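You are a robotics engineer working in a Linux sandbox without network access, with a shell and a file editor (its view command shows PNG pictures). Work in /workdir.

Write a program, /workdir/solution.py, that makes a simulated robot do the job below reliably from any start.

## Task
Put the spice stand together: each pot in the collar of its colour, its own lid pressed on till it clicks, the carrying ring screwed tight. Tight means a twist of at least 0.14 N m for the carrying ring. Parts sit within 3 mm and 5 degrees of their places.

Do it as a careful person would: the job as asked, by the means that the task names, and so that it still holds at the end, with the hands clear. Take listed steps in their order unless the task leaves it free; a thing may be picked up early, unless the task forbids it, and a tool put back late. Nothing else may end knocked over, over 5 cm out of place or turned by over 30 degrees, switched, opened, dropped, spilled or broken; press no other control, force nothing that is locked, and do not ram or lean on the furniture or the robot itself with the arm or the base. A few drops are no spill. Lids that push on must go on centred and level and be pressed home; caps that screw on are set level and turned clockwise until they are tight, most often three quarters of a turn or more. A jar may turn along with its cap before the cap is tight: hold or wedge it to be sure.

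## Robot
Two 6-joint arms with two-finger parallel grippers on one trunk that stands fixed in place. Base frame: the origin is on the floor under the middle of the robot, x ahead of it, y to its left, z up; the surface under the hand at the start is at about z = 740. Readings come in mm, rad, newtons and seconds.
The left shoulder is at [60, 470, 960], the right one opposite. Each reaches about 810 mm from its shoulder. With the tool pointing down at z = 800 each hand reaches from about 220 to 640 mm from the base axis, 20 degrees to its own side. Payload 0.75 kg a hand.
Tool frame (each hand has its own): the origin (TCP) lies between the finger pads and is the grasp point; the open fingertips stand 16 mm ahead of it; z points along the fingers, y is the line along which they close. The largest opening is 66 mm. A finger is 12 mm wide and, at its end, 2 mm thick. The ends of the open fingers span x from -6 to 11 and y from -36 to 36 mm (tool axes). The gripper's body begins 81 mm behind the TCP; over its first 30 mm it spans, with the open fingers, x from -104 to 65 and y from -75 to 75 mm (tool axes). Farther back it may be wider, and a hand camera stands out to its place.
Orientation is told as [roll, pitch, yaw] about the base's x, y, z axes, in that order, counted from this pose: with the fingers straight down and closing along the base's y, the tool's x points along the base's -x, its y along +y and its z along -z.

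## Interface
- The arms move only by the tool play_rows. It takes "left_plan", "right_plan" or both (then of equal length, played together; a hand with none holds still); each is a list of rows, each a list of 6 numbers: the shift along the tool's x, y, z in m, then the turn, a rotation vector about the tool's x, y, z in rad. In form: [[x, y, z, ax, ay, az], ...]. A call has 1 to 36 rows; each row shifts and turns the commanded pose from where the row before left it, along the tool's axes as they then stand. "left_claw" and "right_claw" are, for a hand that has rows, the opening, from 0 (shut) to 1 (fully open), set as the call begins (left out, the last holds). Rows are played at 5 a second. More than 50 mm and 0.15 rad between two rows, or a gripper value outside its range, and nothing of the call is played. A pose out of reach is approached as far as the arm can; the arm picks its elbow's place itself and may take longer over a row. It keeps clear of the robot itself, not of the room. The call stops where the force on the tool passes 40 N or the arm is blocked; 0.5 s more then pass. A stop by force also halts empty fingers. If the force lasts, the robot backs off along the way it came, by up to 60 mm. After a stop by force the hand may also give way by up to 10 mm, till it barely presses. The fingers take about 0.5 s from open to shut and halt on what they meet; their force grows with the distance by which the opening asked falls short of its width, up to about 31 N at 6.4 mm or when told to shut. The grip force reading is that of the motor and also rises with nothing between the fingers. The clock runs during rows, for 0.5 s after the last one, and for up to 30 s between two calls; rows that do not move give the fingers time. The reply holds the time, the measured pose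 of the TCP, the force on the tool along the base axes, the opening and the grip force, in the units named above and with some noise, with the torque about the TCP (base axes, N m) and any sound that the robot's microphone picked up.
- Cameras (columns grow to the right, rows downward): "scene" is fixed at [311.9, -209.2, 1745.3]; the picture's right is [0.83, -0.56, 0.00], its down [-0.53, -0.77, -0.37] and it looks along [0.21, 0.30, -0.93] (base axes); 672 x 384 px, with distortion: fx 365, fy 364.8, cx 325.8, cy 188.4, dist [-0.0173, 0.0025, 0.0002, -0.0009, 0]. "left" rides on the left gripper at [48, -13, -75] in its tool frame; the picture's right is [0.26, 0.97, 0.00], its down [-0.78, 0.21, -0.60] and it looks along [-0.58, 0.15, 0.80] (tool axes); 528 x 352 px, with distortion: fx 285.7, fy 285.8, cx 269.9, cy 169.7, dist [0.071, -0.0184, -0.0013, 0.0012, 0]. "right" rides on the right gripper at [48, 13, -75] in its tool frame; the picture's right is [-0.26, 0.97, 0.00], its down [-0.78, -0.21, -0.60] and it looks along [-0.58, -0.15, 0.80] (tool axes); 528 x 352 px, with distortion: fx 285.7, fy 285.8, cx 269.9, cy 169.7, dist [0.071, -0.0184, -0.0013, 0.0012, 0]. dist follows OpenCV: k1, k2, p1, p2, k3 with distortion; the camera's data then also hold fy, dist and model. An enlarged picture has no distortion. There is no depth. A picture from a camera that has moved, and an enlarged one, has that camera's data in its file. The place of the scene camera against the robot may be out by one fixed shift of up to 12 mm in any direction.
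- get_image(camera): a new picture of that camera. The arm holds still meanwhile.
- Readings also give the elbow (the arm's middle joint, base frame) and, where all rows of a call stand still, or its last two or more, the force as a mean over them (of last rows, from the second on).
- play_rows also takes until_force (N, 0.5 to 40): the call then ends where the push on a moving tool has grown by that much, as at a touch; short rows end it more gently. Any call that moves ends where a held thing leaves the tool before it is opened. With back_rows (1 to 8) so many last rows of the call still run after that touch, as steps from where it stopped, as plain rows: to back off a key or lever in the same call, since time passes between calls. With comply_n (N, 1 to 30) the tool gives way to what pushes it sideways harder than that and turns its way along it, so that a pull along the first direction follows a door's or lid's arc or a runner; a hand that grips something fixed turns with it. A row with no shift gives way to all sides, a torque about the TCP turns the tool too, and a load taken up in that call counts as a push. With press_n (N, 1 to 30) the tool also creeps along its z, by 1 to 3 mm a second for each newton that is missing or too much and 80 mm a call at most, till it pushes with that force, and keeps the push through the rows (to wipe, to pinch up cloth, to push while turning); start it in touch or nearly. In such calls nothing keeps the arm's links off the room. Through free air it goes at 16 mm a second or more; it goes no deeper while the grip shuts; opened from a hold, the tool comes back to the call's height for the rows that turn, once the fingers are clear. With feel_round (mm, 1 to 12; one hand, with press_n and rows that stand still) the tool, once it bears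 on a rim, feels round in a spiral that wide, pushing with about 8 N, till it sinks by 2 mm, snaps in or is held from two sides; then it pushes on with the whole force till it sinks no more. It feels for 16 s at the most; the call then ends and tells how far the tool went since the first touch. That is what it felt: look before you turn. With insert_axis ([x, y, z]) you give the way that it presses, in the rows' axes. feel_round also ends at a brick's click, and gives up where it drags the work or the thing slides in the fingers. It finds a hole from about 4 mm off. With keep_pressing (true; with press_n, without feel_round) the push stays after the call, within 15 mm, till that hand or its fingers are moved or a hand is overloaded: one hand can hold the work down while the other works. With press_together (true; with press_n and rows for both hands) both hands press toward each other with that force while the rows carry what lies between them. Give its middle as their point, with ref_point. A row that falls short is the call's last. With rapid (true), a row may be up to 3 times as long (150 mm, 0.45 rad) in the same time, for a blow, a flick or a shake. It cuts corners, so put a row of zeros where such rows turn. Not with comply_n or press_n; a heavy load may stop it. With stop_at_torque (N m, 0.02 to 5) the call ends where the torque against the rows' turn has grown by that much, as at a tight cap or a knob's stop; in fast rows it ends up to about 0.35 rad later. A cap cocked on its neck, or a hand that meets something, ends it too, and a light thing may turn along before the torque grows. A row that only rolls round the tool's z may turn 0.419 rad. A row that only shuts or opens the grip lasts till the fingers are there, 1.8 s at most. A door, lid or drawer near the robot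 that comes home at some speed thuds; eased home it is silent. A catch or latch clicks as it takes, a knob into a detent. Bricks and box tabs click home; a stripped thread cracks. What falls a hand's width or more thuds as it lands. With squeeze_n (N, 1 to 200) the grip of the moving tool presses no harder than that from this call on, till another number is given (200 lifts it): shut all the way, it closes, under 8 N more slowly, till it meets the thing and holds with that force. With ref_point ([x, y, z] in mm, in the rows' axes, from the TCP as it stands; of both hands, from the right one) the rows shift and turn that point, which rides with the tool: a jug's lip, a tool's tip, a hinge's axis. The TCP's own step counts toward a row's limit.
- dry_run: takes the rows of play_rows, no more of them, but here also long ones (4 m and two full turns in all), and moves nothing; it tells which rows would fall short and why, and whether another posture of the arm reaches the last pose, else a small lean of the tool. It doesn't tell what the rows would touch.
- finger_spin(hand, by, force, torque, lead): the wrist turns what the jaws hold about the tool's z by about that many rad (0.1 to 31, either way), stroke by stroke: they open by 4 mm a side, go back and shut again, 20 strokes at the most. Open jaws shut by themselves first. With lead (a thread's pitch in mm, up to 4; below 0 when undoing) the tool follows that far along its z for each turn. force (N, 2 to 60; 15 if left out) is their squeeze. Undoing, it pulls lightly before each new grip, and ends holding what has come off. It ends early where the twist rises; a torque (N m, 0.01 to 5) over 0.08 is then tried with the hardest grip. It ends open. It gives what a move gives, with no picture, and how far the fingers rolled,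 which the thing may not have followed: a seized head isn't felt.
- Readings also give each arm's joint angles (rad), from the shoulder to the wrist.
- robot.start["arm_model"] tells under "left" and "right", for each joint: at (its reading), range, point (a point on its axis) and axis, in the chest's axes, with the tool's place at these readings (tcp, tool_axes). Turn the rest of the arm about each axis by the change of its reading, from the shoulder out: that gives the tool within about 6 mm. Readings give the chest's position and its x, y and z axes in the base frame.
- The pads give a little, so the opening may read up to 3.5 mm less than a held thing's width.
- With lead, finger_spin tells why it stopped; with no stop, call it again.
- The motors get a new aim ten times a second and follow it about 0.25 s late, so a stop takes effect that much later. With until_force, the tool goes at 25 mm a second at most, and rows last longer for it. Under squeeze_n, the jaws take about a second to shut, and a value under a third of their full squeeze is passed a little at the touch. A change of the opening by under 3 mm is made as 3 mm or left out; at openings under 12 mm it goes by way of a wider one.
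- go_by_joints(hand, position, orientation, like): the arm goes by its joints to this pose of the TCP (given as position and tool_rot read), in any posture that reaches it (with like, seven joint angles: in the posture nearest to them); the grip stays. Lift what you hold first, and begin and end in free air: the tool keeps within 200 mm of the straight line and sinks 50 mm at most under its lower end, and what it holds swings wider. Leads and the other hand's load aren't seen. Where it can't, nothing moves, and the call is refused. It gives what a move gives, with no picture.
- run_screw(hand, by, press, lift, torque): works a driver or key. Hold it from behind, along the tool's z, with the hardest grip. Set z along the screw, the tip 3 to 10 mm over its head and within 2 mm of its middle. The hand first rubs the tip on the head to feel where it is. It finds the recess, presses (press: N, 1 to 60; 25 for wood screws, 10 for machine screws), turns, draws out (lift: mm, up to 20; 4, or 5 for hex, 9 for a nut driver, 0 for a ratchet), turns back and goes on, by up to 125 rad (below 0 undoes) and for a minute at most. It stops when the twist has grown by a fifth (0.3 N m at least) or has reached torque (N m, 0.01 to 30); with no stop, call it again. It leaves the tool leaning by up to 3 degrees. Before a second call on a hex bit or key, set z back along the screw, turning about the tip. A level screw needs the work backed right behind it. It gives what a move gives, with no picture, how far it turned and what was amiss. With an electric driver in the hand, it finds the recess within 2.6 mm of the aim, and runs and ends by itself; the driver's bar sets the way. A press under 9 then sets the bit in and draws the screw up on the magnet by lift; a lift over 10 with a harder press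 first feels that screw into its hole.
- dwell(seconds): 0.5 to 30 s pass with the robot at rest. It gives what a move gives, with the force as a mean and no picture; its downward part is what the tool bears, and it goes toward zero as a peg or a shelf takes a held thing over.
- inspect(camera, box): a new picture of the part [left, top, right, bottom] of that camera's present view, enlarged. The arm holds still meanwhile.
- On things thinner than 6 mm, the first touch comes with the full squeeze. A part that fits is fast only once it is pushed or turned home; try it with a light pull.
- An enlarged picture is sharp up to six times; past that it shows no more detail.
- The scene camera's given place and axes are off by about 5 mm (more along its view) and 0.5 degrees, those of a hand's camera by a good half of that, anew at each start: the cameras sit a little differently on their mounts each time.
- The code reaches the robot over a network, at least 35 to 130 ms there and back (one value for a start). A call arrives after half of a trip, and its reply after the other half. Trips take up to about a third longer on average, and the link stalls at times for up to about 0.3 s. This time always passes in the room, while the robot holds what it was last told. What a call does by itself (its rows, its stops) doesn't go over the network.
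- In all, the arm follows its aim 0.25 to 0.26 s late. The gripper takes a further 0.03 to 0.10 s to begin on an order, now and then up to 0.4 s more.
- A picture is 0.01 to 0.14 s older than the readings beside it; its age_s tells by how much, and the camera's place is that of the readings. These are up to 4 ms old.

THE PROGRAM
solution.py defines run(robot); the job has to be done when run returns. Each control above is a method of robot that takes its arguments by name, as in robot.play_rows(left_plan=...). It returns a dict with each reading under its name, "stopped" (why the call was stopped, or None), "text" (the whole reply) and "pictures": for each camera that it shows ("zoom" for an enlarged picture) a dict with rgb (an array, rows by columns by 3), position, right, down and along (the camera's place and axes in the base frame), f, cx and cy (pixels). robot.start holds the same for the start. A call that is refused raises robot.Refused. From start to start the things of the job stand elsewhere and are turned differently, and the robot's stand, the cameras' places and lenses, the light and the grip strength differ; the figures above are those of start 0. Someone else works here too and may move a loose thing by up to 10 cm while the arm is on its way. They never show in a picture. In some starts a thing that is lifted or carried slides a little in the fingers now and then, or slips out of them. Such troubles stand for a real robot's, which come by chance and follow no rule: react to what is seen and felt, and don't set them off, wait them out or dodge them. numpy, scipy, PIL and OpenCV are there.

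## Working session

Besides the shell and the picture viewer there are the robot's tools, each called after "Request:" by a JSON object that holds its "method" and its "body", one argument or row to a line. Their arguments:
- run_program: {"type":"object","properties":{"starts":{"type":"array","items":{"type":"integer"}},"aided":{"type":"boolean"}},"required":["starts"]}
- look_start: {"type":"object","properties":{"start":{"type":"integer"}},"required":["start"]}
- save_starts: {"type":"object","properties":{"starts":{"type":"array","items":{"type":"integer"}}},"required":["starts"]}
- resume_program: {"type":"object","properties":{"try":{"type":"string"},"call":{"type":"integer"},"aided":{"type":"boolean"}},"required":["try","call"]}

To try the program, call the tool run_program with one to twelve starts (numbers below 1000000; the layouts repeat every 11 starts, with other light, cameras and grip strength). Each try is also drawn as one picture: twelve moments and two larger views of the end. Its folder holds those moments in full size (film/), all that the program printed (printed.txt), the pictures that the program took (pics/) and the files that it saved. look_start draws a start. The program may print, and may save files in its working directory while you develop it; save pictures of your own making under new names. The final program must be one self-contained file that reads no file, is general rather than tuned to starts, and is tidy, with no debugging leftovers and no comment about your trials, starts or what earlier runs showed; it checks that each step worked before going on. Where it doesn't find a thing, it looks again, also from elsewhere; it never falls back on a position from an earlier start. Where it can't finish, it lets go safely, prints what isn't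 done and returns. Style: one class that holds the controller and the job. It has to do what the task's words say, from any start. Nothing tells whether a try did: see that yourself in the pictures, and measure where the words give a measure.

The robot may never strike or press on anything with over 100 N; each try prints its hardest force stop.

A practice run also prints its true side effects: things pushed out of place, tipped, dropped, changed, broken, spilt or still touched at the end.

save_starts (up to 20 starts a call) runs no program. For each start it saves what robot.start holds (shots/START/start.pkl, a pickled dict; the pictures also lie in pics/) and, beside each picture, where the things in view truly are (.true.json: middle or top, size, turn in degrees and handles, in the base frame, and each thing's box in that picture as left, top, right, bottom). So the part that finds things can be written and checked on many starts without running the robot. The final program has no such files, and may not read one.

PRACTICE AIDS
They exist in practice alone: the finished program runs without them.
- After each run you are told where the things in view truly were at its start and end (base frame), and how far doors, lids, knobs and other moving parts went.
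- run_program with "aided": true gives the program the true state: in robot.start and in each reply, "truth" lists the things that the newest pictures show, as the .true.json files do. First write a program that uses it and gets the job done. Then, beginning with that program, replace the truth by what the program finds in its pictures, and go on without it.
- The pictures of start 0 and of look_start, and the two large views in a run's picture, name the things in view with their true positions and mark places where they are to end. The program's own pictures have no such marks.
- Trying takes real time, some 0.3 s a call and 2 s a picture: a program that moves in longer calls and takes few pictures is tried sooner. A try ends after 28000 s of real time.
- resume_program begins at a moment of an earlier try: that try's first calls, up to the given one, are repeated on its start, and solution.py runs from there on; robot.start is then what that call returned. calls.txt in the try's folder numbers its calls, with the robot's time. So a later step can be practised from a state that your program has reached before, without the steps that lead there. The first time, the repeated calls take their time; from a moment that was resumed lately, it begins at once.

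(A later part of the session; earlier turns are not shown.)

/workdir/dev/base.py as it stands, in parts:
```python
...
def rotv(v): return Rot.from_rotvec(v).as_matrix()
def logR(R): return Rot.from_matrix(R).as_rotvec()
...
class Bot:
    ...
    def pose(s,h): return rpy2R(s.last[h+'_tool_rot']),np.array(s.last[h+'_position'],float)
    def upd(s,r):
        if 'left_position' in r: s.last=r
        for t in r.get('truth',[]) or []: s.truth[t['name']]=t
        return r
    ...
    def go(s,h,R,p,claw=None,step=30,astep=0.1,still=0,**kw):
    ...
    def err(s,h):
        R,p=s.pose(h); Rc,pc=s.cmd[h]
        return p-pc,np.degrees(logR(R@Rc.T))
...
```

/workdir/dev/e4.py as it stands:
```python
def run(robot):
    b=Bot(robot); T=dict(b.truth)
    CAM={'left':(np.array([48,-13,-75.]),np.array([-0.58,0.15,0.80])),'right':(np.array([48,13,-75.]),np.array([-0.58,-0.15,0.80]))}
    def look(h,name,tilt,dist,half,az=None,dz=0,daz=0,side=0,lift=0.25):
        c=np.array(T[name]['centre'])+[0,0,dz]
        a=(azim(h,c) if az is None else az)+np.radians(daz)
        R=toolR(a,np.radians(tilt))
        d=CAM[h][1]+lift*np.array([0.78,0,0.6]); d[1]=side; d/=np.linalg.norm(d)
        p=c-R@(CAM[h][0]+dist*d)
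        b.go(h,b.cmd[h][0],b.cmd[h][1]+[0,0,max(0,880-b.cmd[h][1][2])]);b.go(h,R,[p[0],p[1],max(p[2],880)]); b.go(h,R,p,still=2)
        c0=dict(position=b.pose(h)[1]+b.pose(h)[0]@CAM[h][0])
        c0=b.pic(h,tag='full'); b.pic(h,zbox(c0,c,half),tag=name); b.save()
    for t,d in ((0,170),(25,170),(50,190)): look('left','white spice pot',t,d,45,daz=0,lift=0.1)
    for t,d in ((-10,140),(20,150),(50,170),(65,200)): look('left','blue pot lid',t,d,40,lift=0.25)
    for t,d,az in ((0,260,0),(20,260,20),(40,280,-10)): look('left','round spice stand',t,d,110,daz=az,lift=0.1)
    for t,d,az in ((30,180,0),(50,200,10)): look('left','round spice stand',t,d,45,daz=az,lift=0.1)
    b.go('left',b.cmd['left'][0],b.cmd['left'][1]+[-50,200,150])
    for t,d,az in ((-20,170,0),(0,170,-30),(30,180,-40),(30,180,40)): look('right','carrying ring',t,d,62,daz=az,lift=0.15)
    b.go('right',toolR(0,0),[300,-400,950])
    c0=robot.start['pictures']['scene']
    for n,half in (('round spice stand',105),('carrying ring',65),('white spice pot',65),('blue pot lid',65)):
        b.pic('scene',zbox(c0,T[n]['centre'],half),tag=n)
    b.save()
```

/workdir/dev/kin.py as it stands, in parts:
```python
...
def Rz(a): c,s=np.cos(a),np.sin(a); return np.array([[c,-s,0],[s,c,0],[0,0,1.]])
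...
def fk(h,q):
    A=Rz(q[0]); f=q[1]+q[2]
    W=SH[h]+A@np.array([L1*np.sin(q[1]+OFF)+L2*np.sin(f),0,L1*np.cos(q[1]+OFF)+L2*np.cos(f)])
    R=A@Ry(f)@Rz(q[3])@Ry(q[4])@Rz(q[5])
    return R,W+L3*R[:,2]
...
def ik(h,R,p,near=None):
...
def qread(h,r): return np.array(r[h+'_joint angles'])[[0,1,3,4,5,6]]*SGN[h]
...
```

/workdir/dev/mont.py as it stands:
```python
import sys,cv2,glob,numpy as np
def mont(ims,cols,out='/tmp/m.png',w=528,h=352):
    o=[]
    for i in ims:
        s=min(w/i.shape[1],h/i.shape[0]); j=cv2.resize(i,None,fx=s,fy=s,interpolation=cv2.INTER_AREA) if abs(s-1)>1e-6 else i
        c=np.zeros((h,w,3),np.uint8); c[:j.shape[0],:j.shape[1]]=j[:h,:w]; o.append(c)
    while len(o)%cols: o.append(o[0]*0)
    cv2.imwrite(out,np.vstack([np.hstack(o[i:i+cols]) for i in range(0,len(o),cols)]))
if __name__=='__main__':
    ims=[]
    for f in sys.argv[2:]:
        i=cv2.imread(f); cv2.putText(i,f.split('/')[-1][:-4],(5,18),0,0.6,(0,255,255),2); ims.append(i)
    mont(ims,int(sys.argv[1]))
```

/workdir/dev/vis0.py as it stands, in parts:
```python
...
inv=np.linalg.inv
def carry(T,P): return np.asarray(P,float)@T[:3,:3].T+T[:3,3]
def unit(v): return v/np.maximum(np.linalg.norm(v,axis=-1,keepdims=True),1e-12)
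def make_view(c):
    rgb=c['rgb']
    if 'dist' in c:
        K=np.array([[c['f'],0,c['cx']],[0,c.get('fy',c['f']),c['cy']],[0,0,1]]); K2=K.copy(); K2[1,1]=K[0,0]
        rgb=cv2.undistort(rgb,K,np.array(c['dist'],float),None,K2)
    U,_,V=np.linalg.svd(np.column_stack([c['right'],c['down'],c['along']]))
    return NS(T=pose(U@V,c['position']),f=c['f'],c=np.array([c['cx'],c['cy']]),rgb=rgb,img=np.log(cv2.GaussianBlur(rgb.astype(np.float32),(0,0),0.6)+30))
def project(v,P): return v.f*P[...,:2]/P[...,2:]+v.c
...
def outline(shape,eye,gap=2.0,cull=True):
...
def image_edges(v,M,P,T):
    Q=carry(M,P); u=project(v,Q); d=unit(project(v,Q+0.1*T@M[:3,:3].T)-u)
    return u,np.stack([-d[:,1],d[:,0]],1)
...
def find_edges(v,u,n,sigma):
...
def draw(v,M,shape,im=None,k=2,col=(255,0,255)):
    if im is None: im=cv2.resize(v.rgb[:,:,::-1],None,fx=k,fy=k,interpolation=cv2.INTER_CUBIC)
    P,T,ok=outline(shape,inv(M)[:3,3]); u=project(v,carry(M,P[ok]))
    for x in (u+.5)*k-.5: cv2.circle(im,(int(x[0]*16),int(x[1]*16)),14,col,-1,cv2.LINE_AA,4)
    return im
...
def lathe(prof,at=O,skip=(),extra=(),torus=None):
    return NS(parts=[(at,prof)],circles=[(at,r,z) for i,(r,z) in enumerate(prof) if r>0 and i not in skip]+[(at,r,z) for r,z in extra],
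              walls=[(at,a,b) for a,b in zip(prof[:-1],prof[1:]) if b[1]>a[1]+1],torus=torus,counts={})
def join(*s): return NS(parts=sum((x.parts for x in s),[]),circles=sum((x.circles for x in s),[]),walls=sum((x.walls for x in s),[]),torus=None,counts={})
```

Request:
{"method": "run_program", "body": {
  "starts": [4],
  "aided": true
}}

```text
start 4: the program crashed; ended at 31 s after 30 calls; force stops 0; side effects: none; picture: runs/007_start4/film.png
truly, at the start (base frame, mm): round spice stand middle [560.0, 25.0, 766.0], turned -90.0 degrees; red spice pot middle [588.0, 205.0, 769.0], turned 55.0 degrees; green spice pot middle [690.0, 214.0, 769.0], turned -137.0 degrees; blue spice pot middle [530.0, -207.0, 769.0], turned 93.0 degrees; white spice pot middle [600.0, 297.0, 769.0], turned 139.0 degrees; red pot lid middle [430.0, 181.0, 764.0], turned 148.0 degrees; green pot lid middle [487.0, -288.0, 764.0], turned -24.0 degrees; blue pot lid middle [437.0, 281.0, 764.0], turned 49.0 degrees; white pot lid middle [439.0, -178.0, 764.0], turned 57.0 degrees; carrying ring middle [614.0, -292.0, 759.0], turned 154.0 degrees; grey felt board middle [560.0, 25.0, 750.0], turned -90.0 degrees
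truly, at the end (base frame, mm): round spice stand middle [560.0, 25.0, 766.0], turned -90.0 degrees; red spice pot middle [588.0, 205.0, 769.0], turned 55.0 degrees; green spice pot middle [690.0, 214.0, 769.0], turned -137.0 degrees; blue spice pot middle [530.0, -207.0, 769.0], turned 93.0 degrees; white spice pot middle [600.0, 297.0, 769.0], turned 139.0 degrees; red pot lid middle [430.0, 181.0, 764.0], turned 148.0 degrees; green pot lid middle [487.0, -288.0, 764.0], turned -24.0 degrees; blue pot lid middle [437.0, 281.0, 764.0], turned 49.0 degrees; white pot lid middle [439.0, -178.0, 764.0], turned 57.0 degrees; carrying ring middle [614.0, -292.0, 759.0], turned 154.0 degrees; grey felt board middle [560.0, 25.0, 750.0], turned -90.0 degrees
3, 0.32])) [0.276, 0.258, 0.0, 2.121, 0.674, 0.038, -0.691] [5.4, -1.1, -1.6]
!! 16.3 None [] (array([13.48, -4.57, 70.3 ]), array([2.17, 8.37, 0.12])) [0.272, 0.108, 0.0, 1.993, 0.096, 0.319, -0.113] [0.7, -0.8, -4.7]
!! 19.1 None [] (array([18.51, -3.38, 94.  ]), array([1.77, 5.93, 0.57])) [0.421, 0.524, 0.0, 1.127, 0.009, 1.772, -0.037] [-8.7, 4.2, -2.8]
!! 20.8 None [] (array([13.81, -2.68, 96.59]), array([1.65, 5.68, 0.46])) [0.422, 0.543, 0.0, 1.293, 0.009, 1.583, -0.037] [-0.1, 0.9, 2.9]
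!! 22.3 None [] (array([19.11, -4.88, 87.5 ]), array([2.04, 6.7 , 0.44])) [0.422, 0.543, 0.0, 1.121, 0.009, 1.775, -0.037] [-6.5, 3.5, -2.1]
!! 24.1 None [] (array([20.15, -6.75, 87.  ]), array([2.64, 7.97, 0.4 ])) [0.412, 0.093, 0.0, 1.785, 0.033, 1.061, -0.056] [8.0, -3.9, -0.5]
!! 25.5 None [] (array([ 13.45,  -4.45, 101.6 ]), array([1.58, 5.93, 0.47])) [0.412, 0.105, 0.0, 1.936, 0.042, 0.86, -0.065] [0.5, -0.5, 3.4]
!! 26.8 None [] (array([16.55, -6.25, 82.9 ]), array([2.4 , 8.09, 0.21])) [0.412, 0.086, 0.0, 1.808, 0.04, 1.045, -0.061] [1.7, -1.0, -3.5]
!! 28.8 None [] (array([19.72, -6.33, 95.7 ]), array([2.2 , 7.38, 0.42])) [0.387, -0.293, 0.0, 2.353, 0.182, 0.351, -0.206] [6.5, -3.6, 0.3]
!! 30.7 None [] (array([ 12.52,  -6.43, 106.78]), array([1.59, 5.77, 0.12])) [0.398, -0.162, 0.0, 2.512, 1.171, 0.063, -1.203] [0.5, 0.6, 1.1]
Traceback (most recent call last):
  File "solution.py", line 103, in run
    for t,d in ((-10,140),(20,150),(50,170),(65,200)): look('left','blue pot lid',t,d,40,lift=0.25)
                                                       ~~~~^^^^^^^^^^^^^^^^^^^^^^^^^^^^^^^^^^^^^^^^
  File "solution.py", line 101, in look
    c0=b.pic(h,tag='full'); b.pic(h,zbox(c0,c,half),tag=name); b.save()
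                            ~~~~~^^^^^^^^^^^^^^^^^^^^^^^^^^^^
  File "solution.py", line 47, in pic
    r=s.r.get_image(camera=cam) if box is None else s.r.inspect(camera=cam,box=[int(b) for b in box])
                                                    ~~~~~~~~~~~^^^^^^^^^^^^^^^^^^^^^^^^^^^^^^^^^^^^^^
Refused: the box must be [left, top, right, bottom]
```

```bash
cd /workdir; head -3 runs/007*/printed.txt
```

```text
!! 13.4 None ["left hand out of reach, approached as far as the arm can: row 5 (row 5: the arm can't take that pose from this posture; short by 6.0 mm and 0.087 rad)"] (array([  6.28,  -4.07, -10.1 ]), array([1.97, 8.19, 0.28])) [0.276, 0.258, 0.0, 2.114, 0.548, 0.051, -0.562] [5.4, -2.5, -3.6]
!! 14.4 None ["left hand out of reach, approached as far as the arm can: row 1 (row 1: the arm can't take that pose from this posture; short by 19.0 mm and 0.0 rad)"] (array([ 6.28, -3.57, 80.24]), array([2.02, 7.63, 0.32])) [0.276, 0.258, 0.0, 2.121, 0.674, 0.038, -0.691] [5.4, -1.1, -1.6]
!! 16.3 None [] (array([13.48, -4.57, 70.3 ]), array([2.17, 8.37, 0.12])) [0.272, 0.108, 0.0, 1.993, 0.096, 0.319, -0.113] [0.7, -0.8, -4.7]
```

```bash
cd /workdir
cat >> dev/kin.py <<'E'
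def goq(b,h,q,claw=None,still=0,speed=1.0,**kw):
    Rc,pc=b.cmd[h]; q0=ik(h,Rc,pc,qread(h,b.last))
    n=1
    while True:
        Ts=[(Rc,pc)]+[fk(h,q0+(q-q0)*(i+1)/n) for i in range(n)]
        rows=[np.r_[A.T@(pb-pa)/1000,logR(A.T@B)] for (A,pa),(B,pb) in zip(Ts[:-1],Ts[1:])]
        if max(max(np.linalg.norm(r[:3])/0.04,np.linalg.norm(r[3:])/0.13) for r in rows)<=speed: break
        n+=1
    rows=[[float(x) for x in r] for r in rows]+[[0]*6]*still
    for i in range(0,len(rows),36):
        a={h+'_plan':rows[i:i+36]}
        if claw is not None: a[h+'_claw']=claw
        r=b.upd(b.r.play_rows(**a,**kw))
    b.cmd[h]=Ts[-1]
    extra=[l for l in r['text'].split('\n') if not l.startswith(('time','left_','right_','chest','left joints','right joints'))]
    if extra or r['stopped']: print('!!',r['time'],r['stopped'],extra,b.err(h),r[h+'_wrist_force'])
    return r
E
python3 - <<'E'
s=open('/workdir/dev/e4.py').read()
s=s.replace("b.go(h,R,[p[0],p[1],max(p[2],880)]); b.go(h,R,p,still=2)","goq(b,h,ik(h,R,np.array([p[0],p[1],max(p[2],880)]))); goq(b,h,ik(h,R,p),still=2)")
s=s.replace("        b.go(h,b.cmd","        q=ik(h,R,p); q2=ik(h,R,np.array([p[0],p[1],max(p[2],880)]))\n        if q is None or q2 is None or min(q[4],q2[4])<0.15: print('skip',name,tilt,q); return\n        b.go(h,b.cmd")
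s=s.replace("((0,170),(25,170),(50,190))","((0,170),(25,170),(30,200))")
s=s.replace("for t,d in ((-10,140),(20,150),(50,170),(65,200)): look('left','blue pot lid',t,d,40,lift=0.25)","for t,d,az in ((-10,140,0),(20,150,0),(40,150,-70),(45,170,-70)): look('left','blue pot lid',t,d,40,lift=0.15 if t<45 else 0,daz=az)")
s=s.replace("((30,180,0),(50,200,10))","((30,180,0),(40,170,20))")
open('/workdir/dev/e4.py','w').write(s)
E
cat dev/base.py dev/kin.py dev/e4.py > solution.py
```

```text
(no output)
```

Request:
{"method": "run_program", "body": {
  "starts": [4],
  "aided": true
}}

```text
start 4: the program ran to its end; ended at 76 s after 76 calls; force stops 0; side effects: none; picture: runs/008_start4/film.png
truly, at the start (base frame, mm): round spice stand middle [560.0, 25.0, 766.0], turned -90.0 degrees; red spice pot middle [588.0, 205.0, 769.0], turned 55.0 degrees; green spice pot middle [690.0, 214.0, 769.0], turned -137.0 degrees; blue spice pot middle [530.0, -207.0, 769.0], turned 93.0 degrees; white spice pot middle [600.0, 297.0, 769.0], turned 139.0 degrees; red pot lid middle [430.0, 181.0, 764.0], turned 148.0 degrees; green pot lid middle [487.0, -288.0, 764.0], turned -24.0 degrees; blue pot lid middle [437.0, 281.0, 764.0], turned 49.0 degrees; white pot lid middle [439.0, -178.0, 764.0], turned 57.0 degrees; carrying ring middle [614.0, -292.0, 759.0], turned 154.0 degrees; grey felt board middle [560.0, 25.0, 750.0], turned -90.0 degrees
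truly, at the end (base frame, mm): round spice stand middle [560.0, 25.0, 766.0], turned -90.0 degrees; red spice pot middle [588.0, 205.0, 769.0], turned 55.0 degrees; green spice pot middle [690.0, 214.0, 769.0], turned -137.0 degrees; blue spice pot middle [530.0, -207.0, 769.0], turned 93.0 degrees; white spice pot middle [600.0, 297.0, 769.0], turned 139.0 degrees; red pot lid middle [430.0, 181.0, 764.0], turned 148.0 degrees; green pot lid middle [487.0, -288.0, 764.0], turned -24.0 degrees; blue pot lid middle [437.0, 281.0, 764.0], turned 49.0 degrees; white pot lid middle [439.0, -178.0, 764.0], turned 57.0 degrees; carrying ring middle [614.0, -292.0, 759.0], turned 154.0 degrees; grey felt board middle [560.0, 25.0, 750.0], turned -90.0 degrees
skip round spice stand 0 None
skip carrying ring -20 None
```

```bash
cd /workdir; cat runs/008*/printed.txt; python3 dev/mont.py 4 runs/008*/pics/*zoom.png
```

```text
skip round spice stand 0 None
skip carrying ring -20 None
```

View /tmp/m.png

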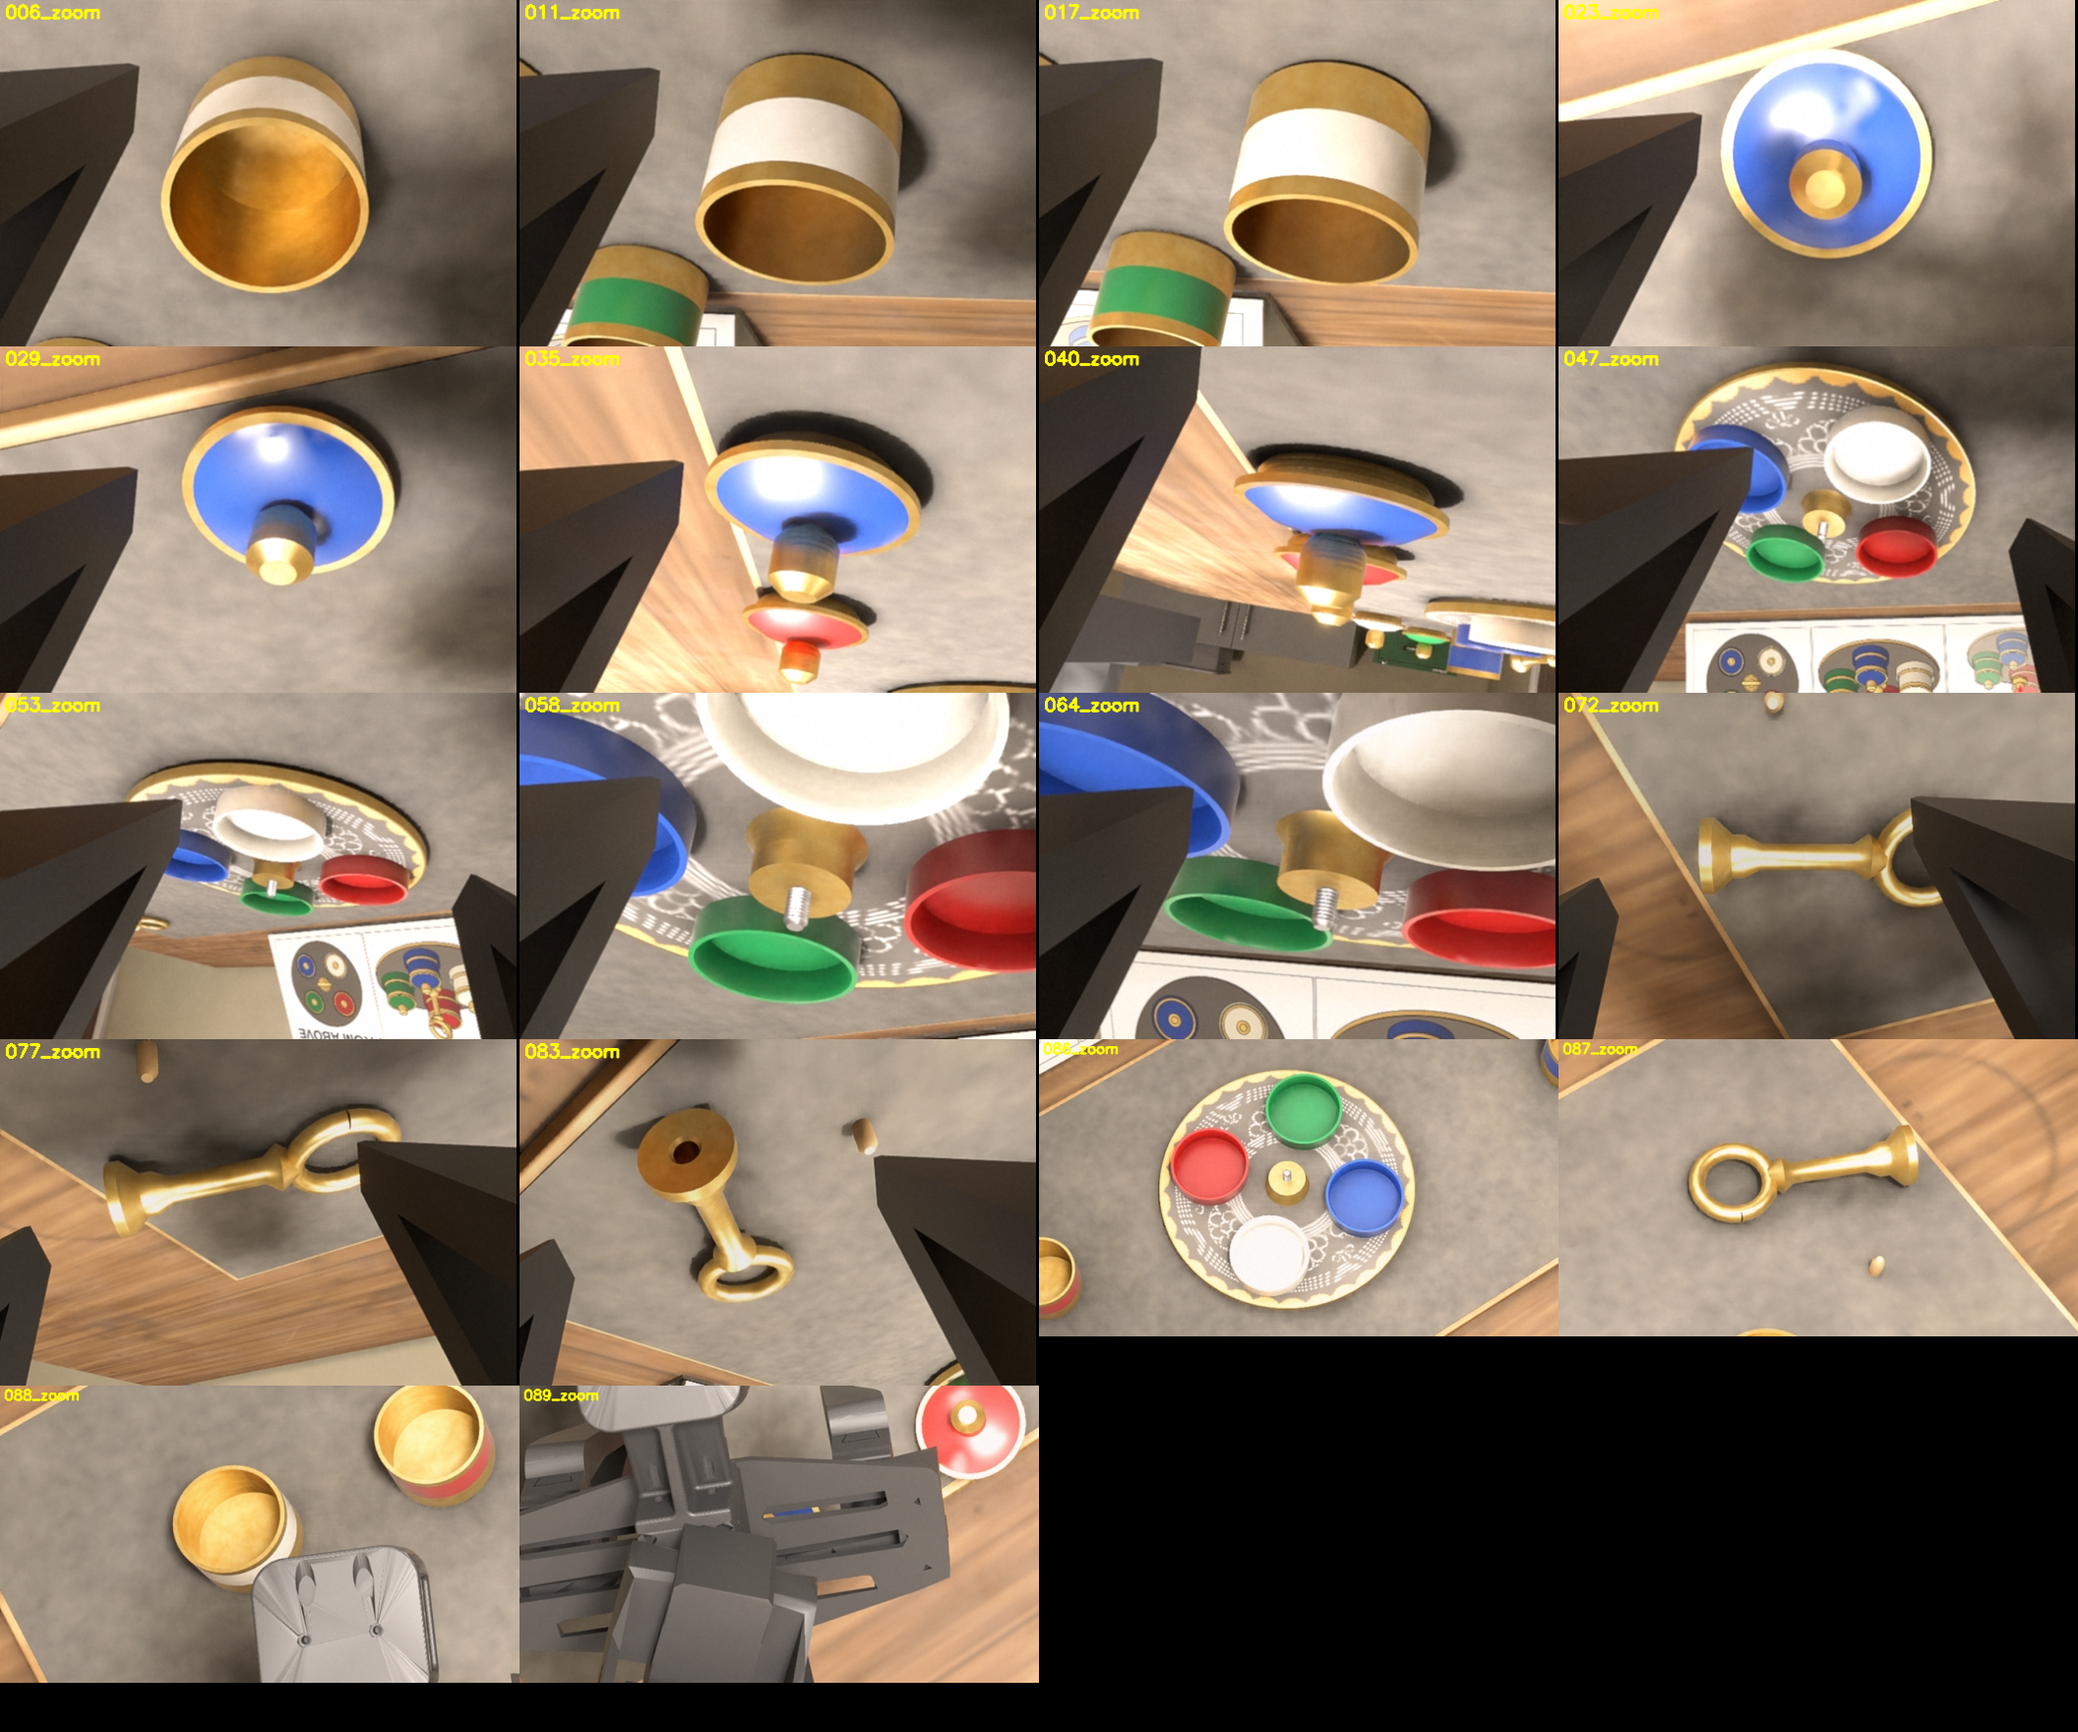

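```bash
cd /workdir; cat > dev/vis1.py <<'E'
from numpy.lib.stride_tricks import sliding_window_view
NB=12
def edge_maps(v,k):
    im=cv2.resize(v.img,None,fx=k,fy=k,interpolation=cv2.INTER_AREA if k<1 else cv2.INTER_LINEAR)
    gx=cv2.Sobel(im,cv2.CV_32F,1,0,scale=1/8); gy=cv2.Sobel(im,cv2.CV_32F,0,1,scale=1/8)
    xx,xy,yy=(gx*gx).sum(2),(gx*gy).sum(2),(gy*gy).sum(2)
    tot=xx+yy; out=[]
    for a in np.arange(NB)*np.pi/NB:
        c,s=np.cos(a),np.sin(a); e=(c*c*xx+2*c*s*xy+s*s*yy)/(tot+1e-9)
        out.append(cv2.GaussianBlur((e**4*tot/(tot+0.05**2)).astype(np.float32),(0,0),0.7))
    return np.array(out)
def search(v,shape,Ms,reach,mmpp,top=3,centre=(0,0,0)):
    c=carry(Ms[0],centre); k=c[2]/v.f/mmpp; S=int(reach/mmpp); E=edge_maps(v,k)
    pad=2*S+1; H,W=E.shape[1:]
    win=sliding_window_view(np.pad(E,((0,0),(pad,pad),(pad,pad))),(2*S+1,2*S+1),(1,2))
    P,T,ok=outline(shape,inv(Ms[0])[:3,3]); P,T=P[ok],T[ok]; st=max(1,len(P)//250); P,T=P[::st],T[::st]
    res=[]
    for M in Ms:
        u,n=image_edges(v,M,P,T); u=np.rint((u+.5)*k-.5).astype(int)
        b=np.rint(np.arctan2(n[:,1],n[:,0])/np.pi*NB).astype(int)%NB
        g=(u[:,0]>-S)&(u[:,1]>-S)&(u[:,0]<W+S)&(u[:,1]<H+S)
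        sc=win[b[g],u[g,1]+pad-S,u[g,0]+pad-S].sum(0)/len(P)
        y,x=np.unravel_index(sc.argmax(),sc.shape); c=carry(M,centre)
        w=project(v,c)+np.array([x-S,y-S])/k; d=unit(np.r_[(w-v.c)/v.f,1])
        res.append((sc[y,x],pose(rotv(np.cross(unit(c),d)))@M))
    res.sort(key=lambda r:-r[0]); return res[:top]
def nudge(M,x,centre):
    c=carry(M,centre); R=rotv(x[3:]); return pose(R,c-R@c+x[:3])@M
def variants(M,centre,depths=(0,),tilts=(0,),rolls=(0,)):
    c=carry(M,centre); d=unit(c); ax=unit(np.cross(d,M[:3,2]+1e-3))
    return [nudge(M,np.r_[d*z,ax*np.radians(t)+d*np.radians(r)],centre) for z in depths for t in tilts for r in rolls]
def refine(v,shape,M,sigmas=(3,2,2,1.5,1,1,1),centre=(0,0,0),rot_sd=0.1,M0=None):
    M0=M if M0 is None else M0
    for it,sg in enumerate(sigmas):
        if it%3==0: P,T,ok=outline(shape,inv(M)[:3,3]); P,T=P[ok],T[ok]
        u,n=image_edges(v,M,P,T); d,w=find_edges(v,u,n,sg)
        Q=carry(M,P); g=np.column_stack([n,-(n*Q[:,:2]).sum(1)/Q[:,2]])*v.f/Q[:,2:]
        J=np.hstack([g,np.cross(Q-carry(M,centre),g)]); x=np.zeros(6)
        prior=np.diag([1e-3]*3+[1/rot_sd**2]*3); x0=np.r_[0,0,0,logR(M0[:3,:3]@M[:3,:3].T)]
        for _ in range(4):
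            ww=w/(1+((d-J@x)/(0.5*sg))**2)
            x=np.linalg.solve(J.T@(J*ww[:,None])+prior,J.T@(ww*d)+prior@x0)
        M=nudge(M,x,centre)
    return M,float(np.mean(w*np.exp(-(d-J@x)**2/2)))
E
cat > dev/shapes0.py <<'E'
def pot_shape(p): 
    ro,ri,h,b0,b1=p
    return lathe([(0,0),(ro,0),(ro,h),(ri,h),(ri,3),(0,3)],skip=(4,),extra=[(ro+.05,b0),(ro+.05,b1)])
POT0=[24,22,38,15,33]
def lid_shape(p):
    rp,zp,rf,zf,rd,rk,zk0,zk1,rt,h,rn,zn=p
    return lathe([(0,0),(rp,0),(rp,zp),(rf,zp),(rf,zf),(rd,zf),(rn,zn),(rk,zk0),(rk,zk1),(rt,h),(0,h)],skip=(2,6,7))
LID0=[21.5,5,24.5,7.5,22.3,7.7,17,25,4,29,4.5,13]
def stand_shape(p):
    R,zp,rc,ro,ri,zc,zf,rb0,rb,zb,rs,zs,h,rt=p
    s=[lathe([(0,0),(R,0),(R,zp),(0,zp)]),lathe([(rb0,zp),(rb,zp+5),(rb,zb),(rs,zb),(rs,zs),(rt,h),(0,h)],skip=(1,))]
    for a in np.radians([45,135,225,315]):
        s.append(lathe([(ro,zp),(ro,zc),(ri,zc),(ri,zf),(0,zf)],at=(rc*np.cos(a),rc*np.sin(a))))
    return join(*s)
STAND0=[91,5,55,27.3,25,18,6,16.5,13,20,3,30.5,32,2]
def ring_shape(p):
    rf,z1,r2,z2,r3,z3,r4,z4,r5,z5,zc,R,r,rh=p
    s=lathe([(rh,0),(rf,0),(rf,z1),(r2,z2),(r3,z3),(r4,z4),(r5,z5),(3,z5+5)],skip=(4,5,7),torus=(zc,R,r))
    s.parts.append((O,[(0,0.01),(rh,0.01)])); return s
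RING0=[13,4,8,10,5,18,4.5,52,7.5,57,78.5,16.5,4,4]
E
cat dev/base.py dev/kin.py dev/vis0.py dev/vis1.py dev/shapes0.py > dev/all0.py
cat > /tmp/c.py <<'E'
import sys; sys.path.insert(0,'/workdir/dev')
from all0 import *
from mont import mont
from scipy.optimize import least_squares
L=[l for l in pickle.load(open('/workdir/runs/008_start4/log.pkl','rb')) if l['tag']!='full']
def truepose(t,name):
    if 'ring' in name:
        R=Rz(np.radians(t['yaw']))@rotv([np.radians(t['tilt']),0,0]); return pose(R,np.array(t['centre'])-R[:,2]*49.5)
    return pose(Rz(np.radians(t['yaw'])),[*t['centre'][:2],750])
ims=[]
for name,fn,p0,cen,mm,fixed in (('white spice pot',pot_shape,POT0,19,0.5,[0]),('blue pot lid',lid_shape,LID0,10,0.5,[2,9]),('round spice stand',stand_shape,STAND0,12,1.0,[0,12]),('carrying ring',ring_shape,RING0,50,0.7,[0])):
    ls=[l for l in L if l['tag']==name and not(l['cam']=='scene' and 'lid' in name)]; cen=(0,0,cen)
    V=[make_view(l['pic']) for l in ls]; W=truepose(ls[0]['truth'][name],name)
    p=np.array(p0,float); sh=fn(p); Ms=[]
    for v in V:
        M0=inv(v.T)@W; c=[M0]
        if 'stand' in name: c=[M0@pose(Rz(a)) for a in np.radians([0,45])]
        r=search(v,sh,[m for M in c for m in variants(M,cen,(0,-5,5,-10,10),(0,-3,3),(0,-2,2))],20,mm,5,cen)
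        Ms.append(max((refine(v,sh,m,centre=cen) for s,m in r),key=lambda x:x[1])[0])
    free=[i for i in range(len(p)) if i not in fixed]
    for it in range(14):
        sh=fn(p); obs=[]
        for v,M in zip(V,Ms):
            P,T,ok=outline(sh,inv(M)[:3,3]); u,n=image_edges(v,M,P[ok],T[ok]); d,w=find_edges(v,u,n,[5,4,4,3,3,3,2,2,2,1.5,1.5,1,1,1][it]); obs.append((ok,u+d[:,None]*n,n,np.sqrt(w)))
        def f(x):
            q=p.copy(); q[free]+=x[:len(free)]; s2=fn(q); s2.counts=sh.counts; out=[(q-p0)*0.3]
            for i,(v,M,(ok,u,n,w)) in enumerate(zip(V,Ms,obs)):
                M2=nudge(M,x[len(free)+6*i:][:6]*[1,1,1,.02,.02,.02],cen); P,T=outline(s2,inv(M2)[:3,3],cull=False)
                out+=[((project(v,carry(M2,P[ok]))-u)*n).sum(1)*w,x[len(free)+6*i:][:6]*0.1]
            return np.concatenate(out)
        x=least_squares(f,np.zeros(len(free)+6*len(V)),loss='cauchy',f_scale=1.5 if it<6 else 0.6,max_nfev=4,diff_step=None).x
        p[free]+=x[:len(free)]; Ms=[nudge(M,x[len(free)+6*i:][:6]*[1,1,1,.02,.02,.02],cen) for i,M in enumerate(Ms)]
    print(name,list(p.round(2).tolist())); sh=fn(p)
    for v,M,l in zip(V,Ms,ls):
        M,s=refine(v,sh,M,(1,1,1),cen); X=v.T@M
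        print('  ',l['cam'],'score %.2f'%s,'pos err',carry(X,cen)-carry(W,cen),'tilt',np.degrees(np.cross(W[:3,2],X[:3,2])),'rot',np.degrees(logR(X[:3,:3]@W[:3,:3].T)))
        ims.append(draw(v,M,sh))
mont(ims,4)
E
time python3 /tmp/c.py
```

```text
white spice pot [24.0, 21.96, 37.37, 14.32, 32.62]
   left score 0.85 pos err [-0.67  3.67  2.32] tilt [-1.49  0.19  0.  ] rot [-1.48  0.24  3.8 ]
   left score 0.86 pos err [0.05 7.37 1.33] tilt [-1.82  0.42  0.  ] rot [-1.79  0.54  7.23]
   left score 0.83 pos err [0.37 8.89 1.2 ] tilt [-1.83  0.47  0.  ] rot [-1.81  0.53  3.45]
   scene score 0.76 pos err [ 4.07  6.49 11.34] tilt [ 0.27 -0.55  0.  ] rot [ 0.28 -0.54 -1.76]
blue pot lid [18.82, 5.92, 24.5, 7.95, 21.81, 7.45, 16.93, 25.84, 4.02, 29.0, 5.97, 14.44]
   left score 0.86 pos err [-0.62  2.48  2.45] tilt [-1.12  0.32  0.  ] rot [-1.12  0.33  1.22]
   left score 0.87 pos err [0.63 6.19 1.26] tilt [-1.53  0.46  0.  ] rot [-1.51  0.52  4.32]
   left score 0.78 pos err [8.03 1.7  3.29] tilt [-1.22  0.99  0.  ] rot [-1.18  1.03  4.25]
   left score 0.72 pos err [10.06  2.41  3.1 ] tilt [-1.05  1.01  0.  ] rot [-0.99  1.07  6.57]Traceback (most recent call last):
  File "/tmp/c.py", line 31, in <module>
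    x=least_squares(f,np.zeros(len(free)+6*len(V)),loss='cauchy',f_scale=1.5 if it<6 else 0.6,max_nfev=4,diff_step=None).x
      ~~~~~~~~~~~~~^^^^^^^^^^^^^^^^^^^^^^^^^^^^^^^^^^^^^^^^^^^^^^^^^^^^^^^^^^^^^^^^^^^^^^^^^^^^^^^^^^^^^^^^^^^^^^^^^^^^^
    return func(*args, **kwargs)
    result = trf(vector_fun.fun, vector_fun.jac, x0, f0, J0, lb, ub, ftol, xtol,
                 gtol, max_nfev, x_scale, loss_function, tr_solver,
                 tr_options.copy(), verbose, callback=callback_wrapped)
    return trf_no_bounds(
        fun, jac, x0, f0, J0, ftol, xtol, gtol, max_nfev, x_scale,
        loss_function, tr_solver, tr_options, verbose, callback=callback)
    f_new = fun(x_new)
    self._update_fun()
    ~~~~~~~~~~~~~~~~^^
    self.f = self.fun_wrapped(xp_copy(self.x))
             ~~~~~~~~~~~~~~~~^^^^^^^^^^^^^^^^^
    return np.atleast_1d(self.fun(x))
                         ~~~~~~~~^^^
    return self.f(x, *self.args, **self.kwargs)
           ~~~~~~^^^^^^^^^^^^^^^^^^^^^^^^^^^^^^
  File "/tmp/c.py", line 29, in f
    out+=[((project(v,carry(M2,P[ok]))-u)*n).sum(1)*w,x[len(free)+6*i:][:6]*0.1]
                               ~^^^^
IndexError: boolean index did not match indexed array along axis 0; size of axis is 2078 but size of corresponding boolean axis is 2088

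real	0m10.198s
user	0m15.963s
sys	0m0.128s
```

View /tmp/m.png

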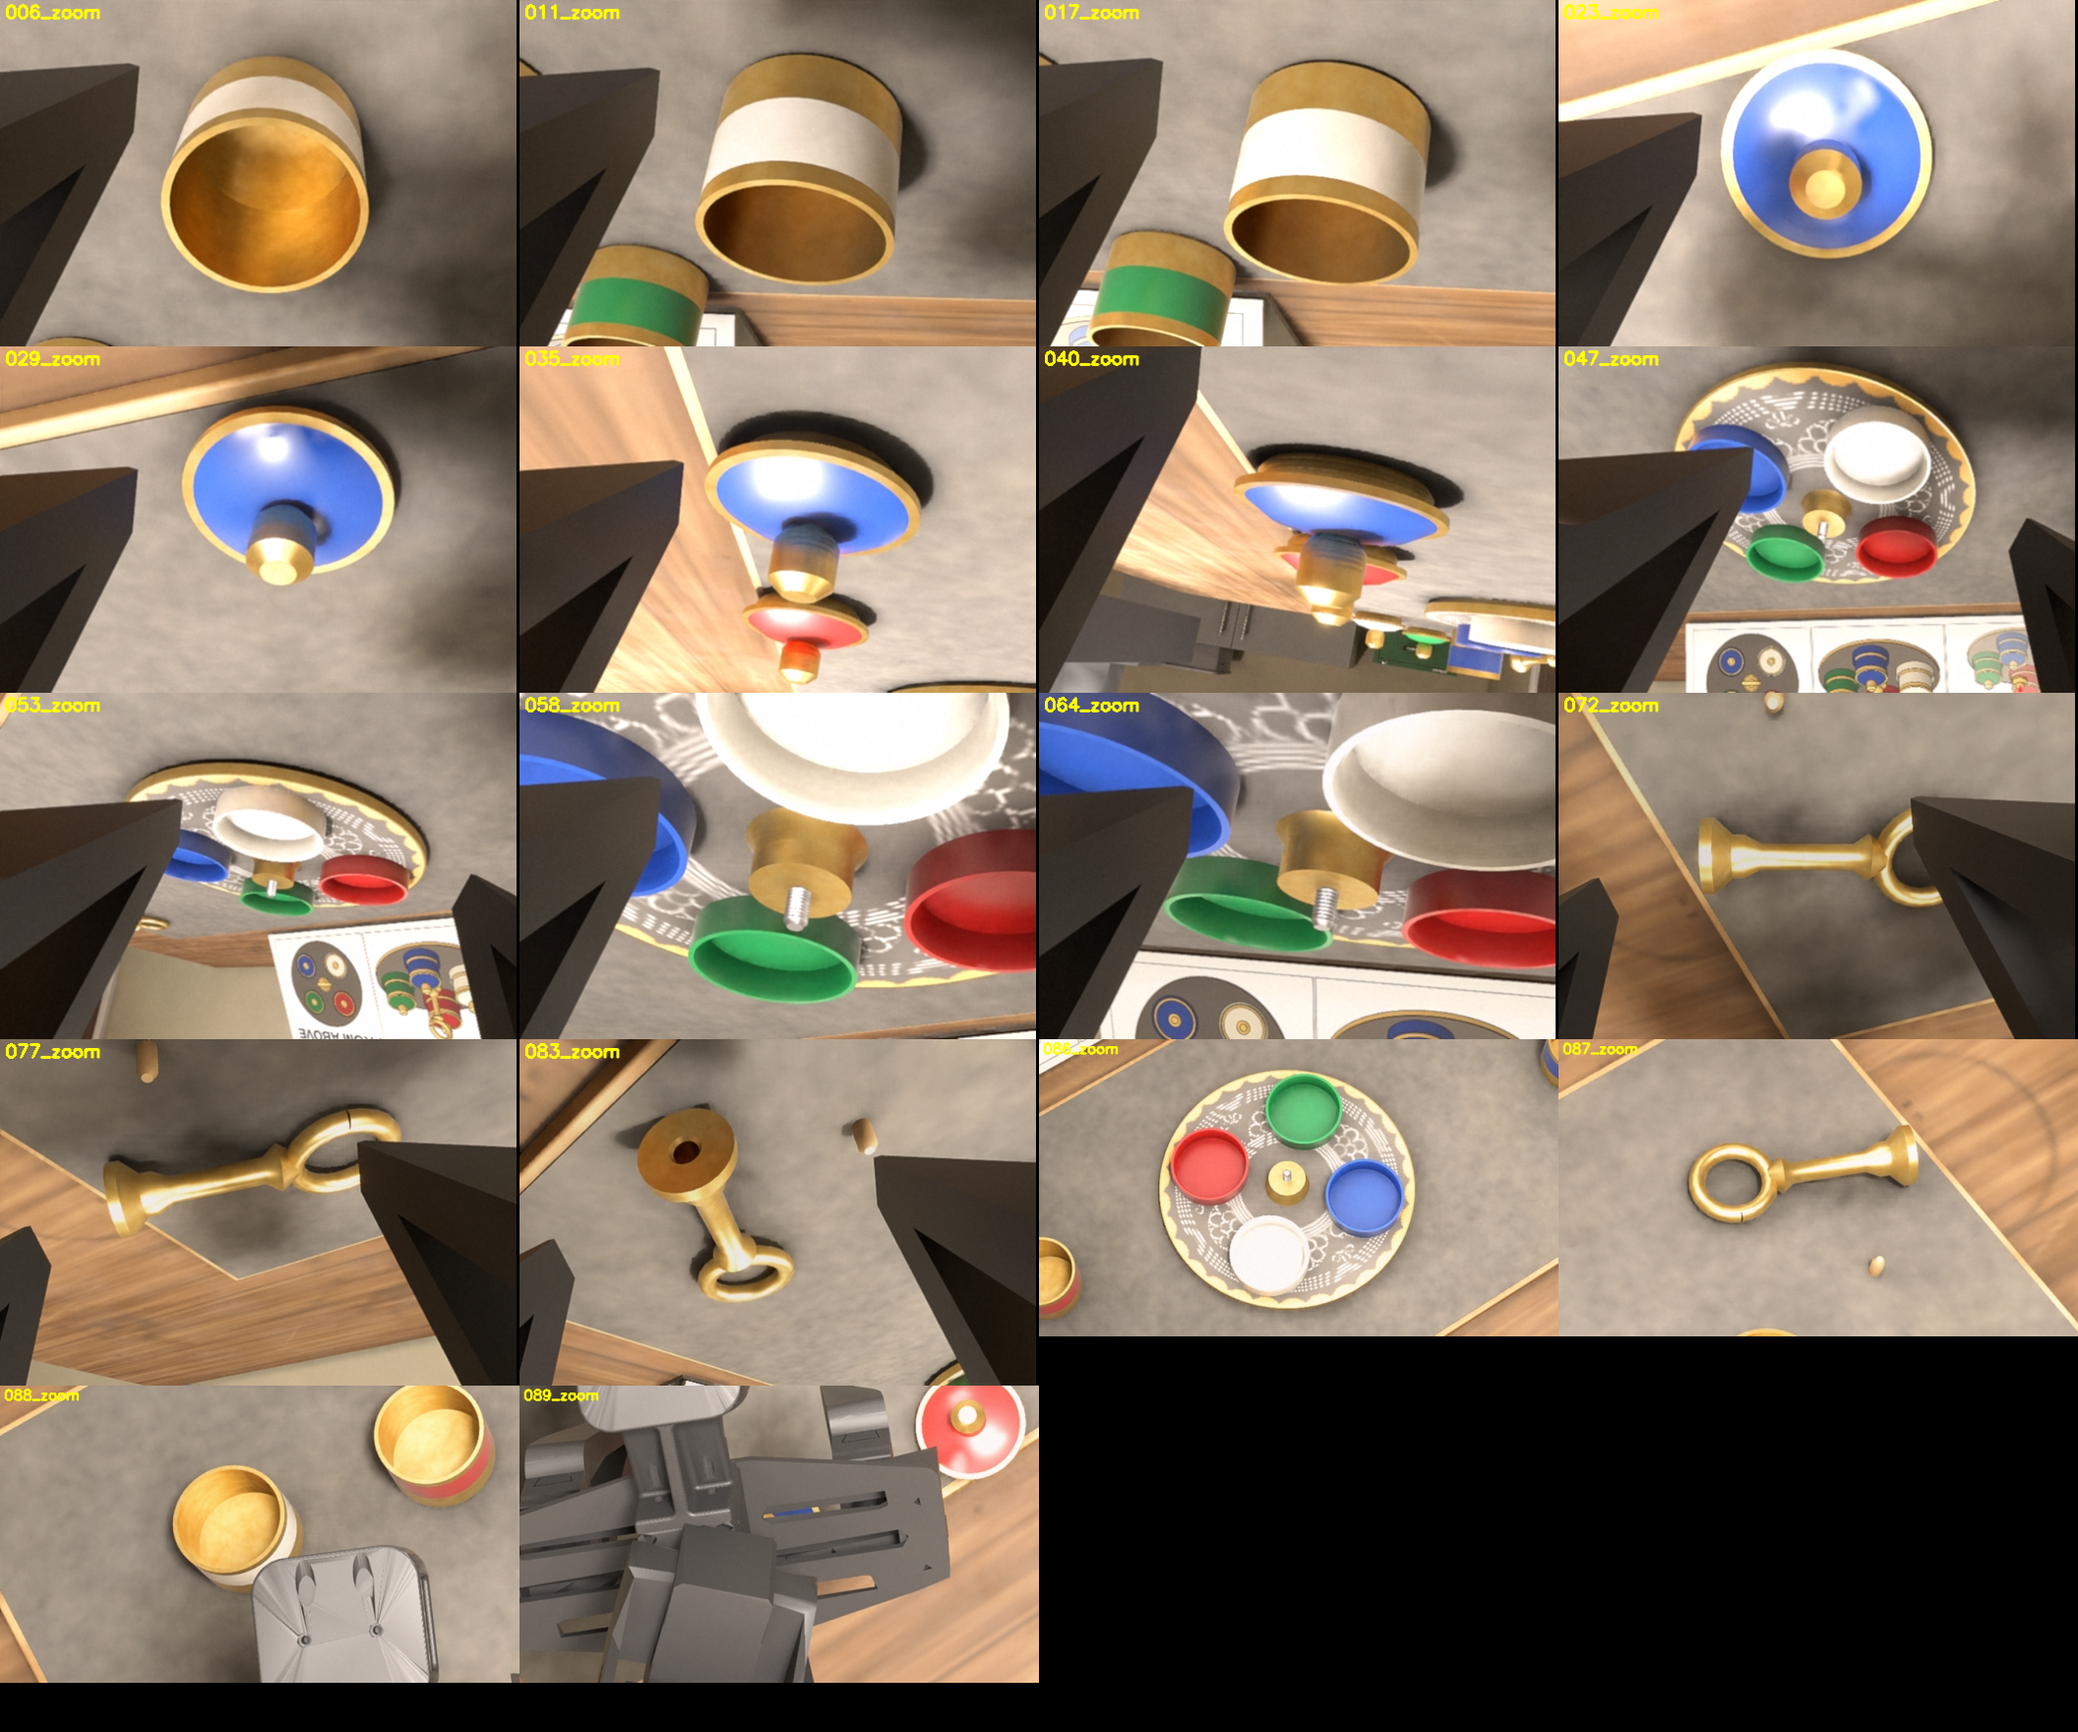

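```bash
cd /workdir; sed -i 's/if b\[1\]>a\[1\]+1\]/if b[1]>a[1]+0.01]/' dev/vis0.py; cat dev/base.py dev/kin.py dev/vis0.py dev/vis1.py dev/shapes0.py > dev/all0.py; sed -i 's/^mont(ims,4)/mont([ims[i] for i in (1,6,7,8,10,11,12,13,15)],3,w=660,h=440)/; s/out=\[(q-p0)\*0.3\]/out=[(q-p0)*1.0]/' /tmp/c.py; python3 /tmp/c.py 2>&1 | tail -22
```

```text
    return trf_no_bounds(
        fun, jac, x0, f0, J0, ftol, xtol, gtol, max_nfev, x_scale,
        loss_function, tr_solver, tr_options, verbose, callback=callback)
    f_new = fun(x_new)
    self._update_fun()
    ~~~~~~~~~~~~~~~~^^
    self.f = self.fun_wrapped(xp_copy(self.x))
             ~~~~~~~~~~~~~~~~^^^^^^^^^^^^^^^^^
    return np.atleast_1d(self.fun(x))
                         ~~~~~~~~^^^
    return self.f(x, *self.args, **self.kwargs)
           ~~~~~~^^^^^^^^^^^^^^^^^^^^^^^^^^^^^^
  File "/tmp/c.py", line 29, in f
    out+=[((project(v,carry(M2,P[ok]))-u)*n).sum(1)*w,x[len(free)+6*i:][:6]*0.1]
                               ~^^^^
IndexError: boolean index did not match indexed array along axis 0; size of axis is 2164 but size of corresponding boolean axis is 2088
```

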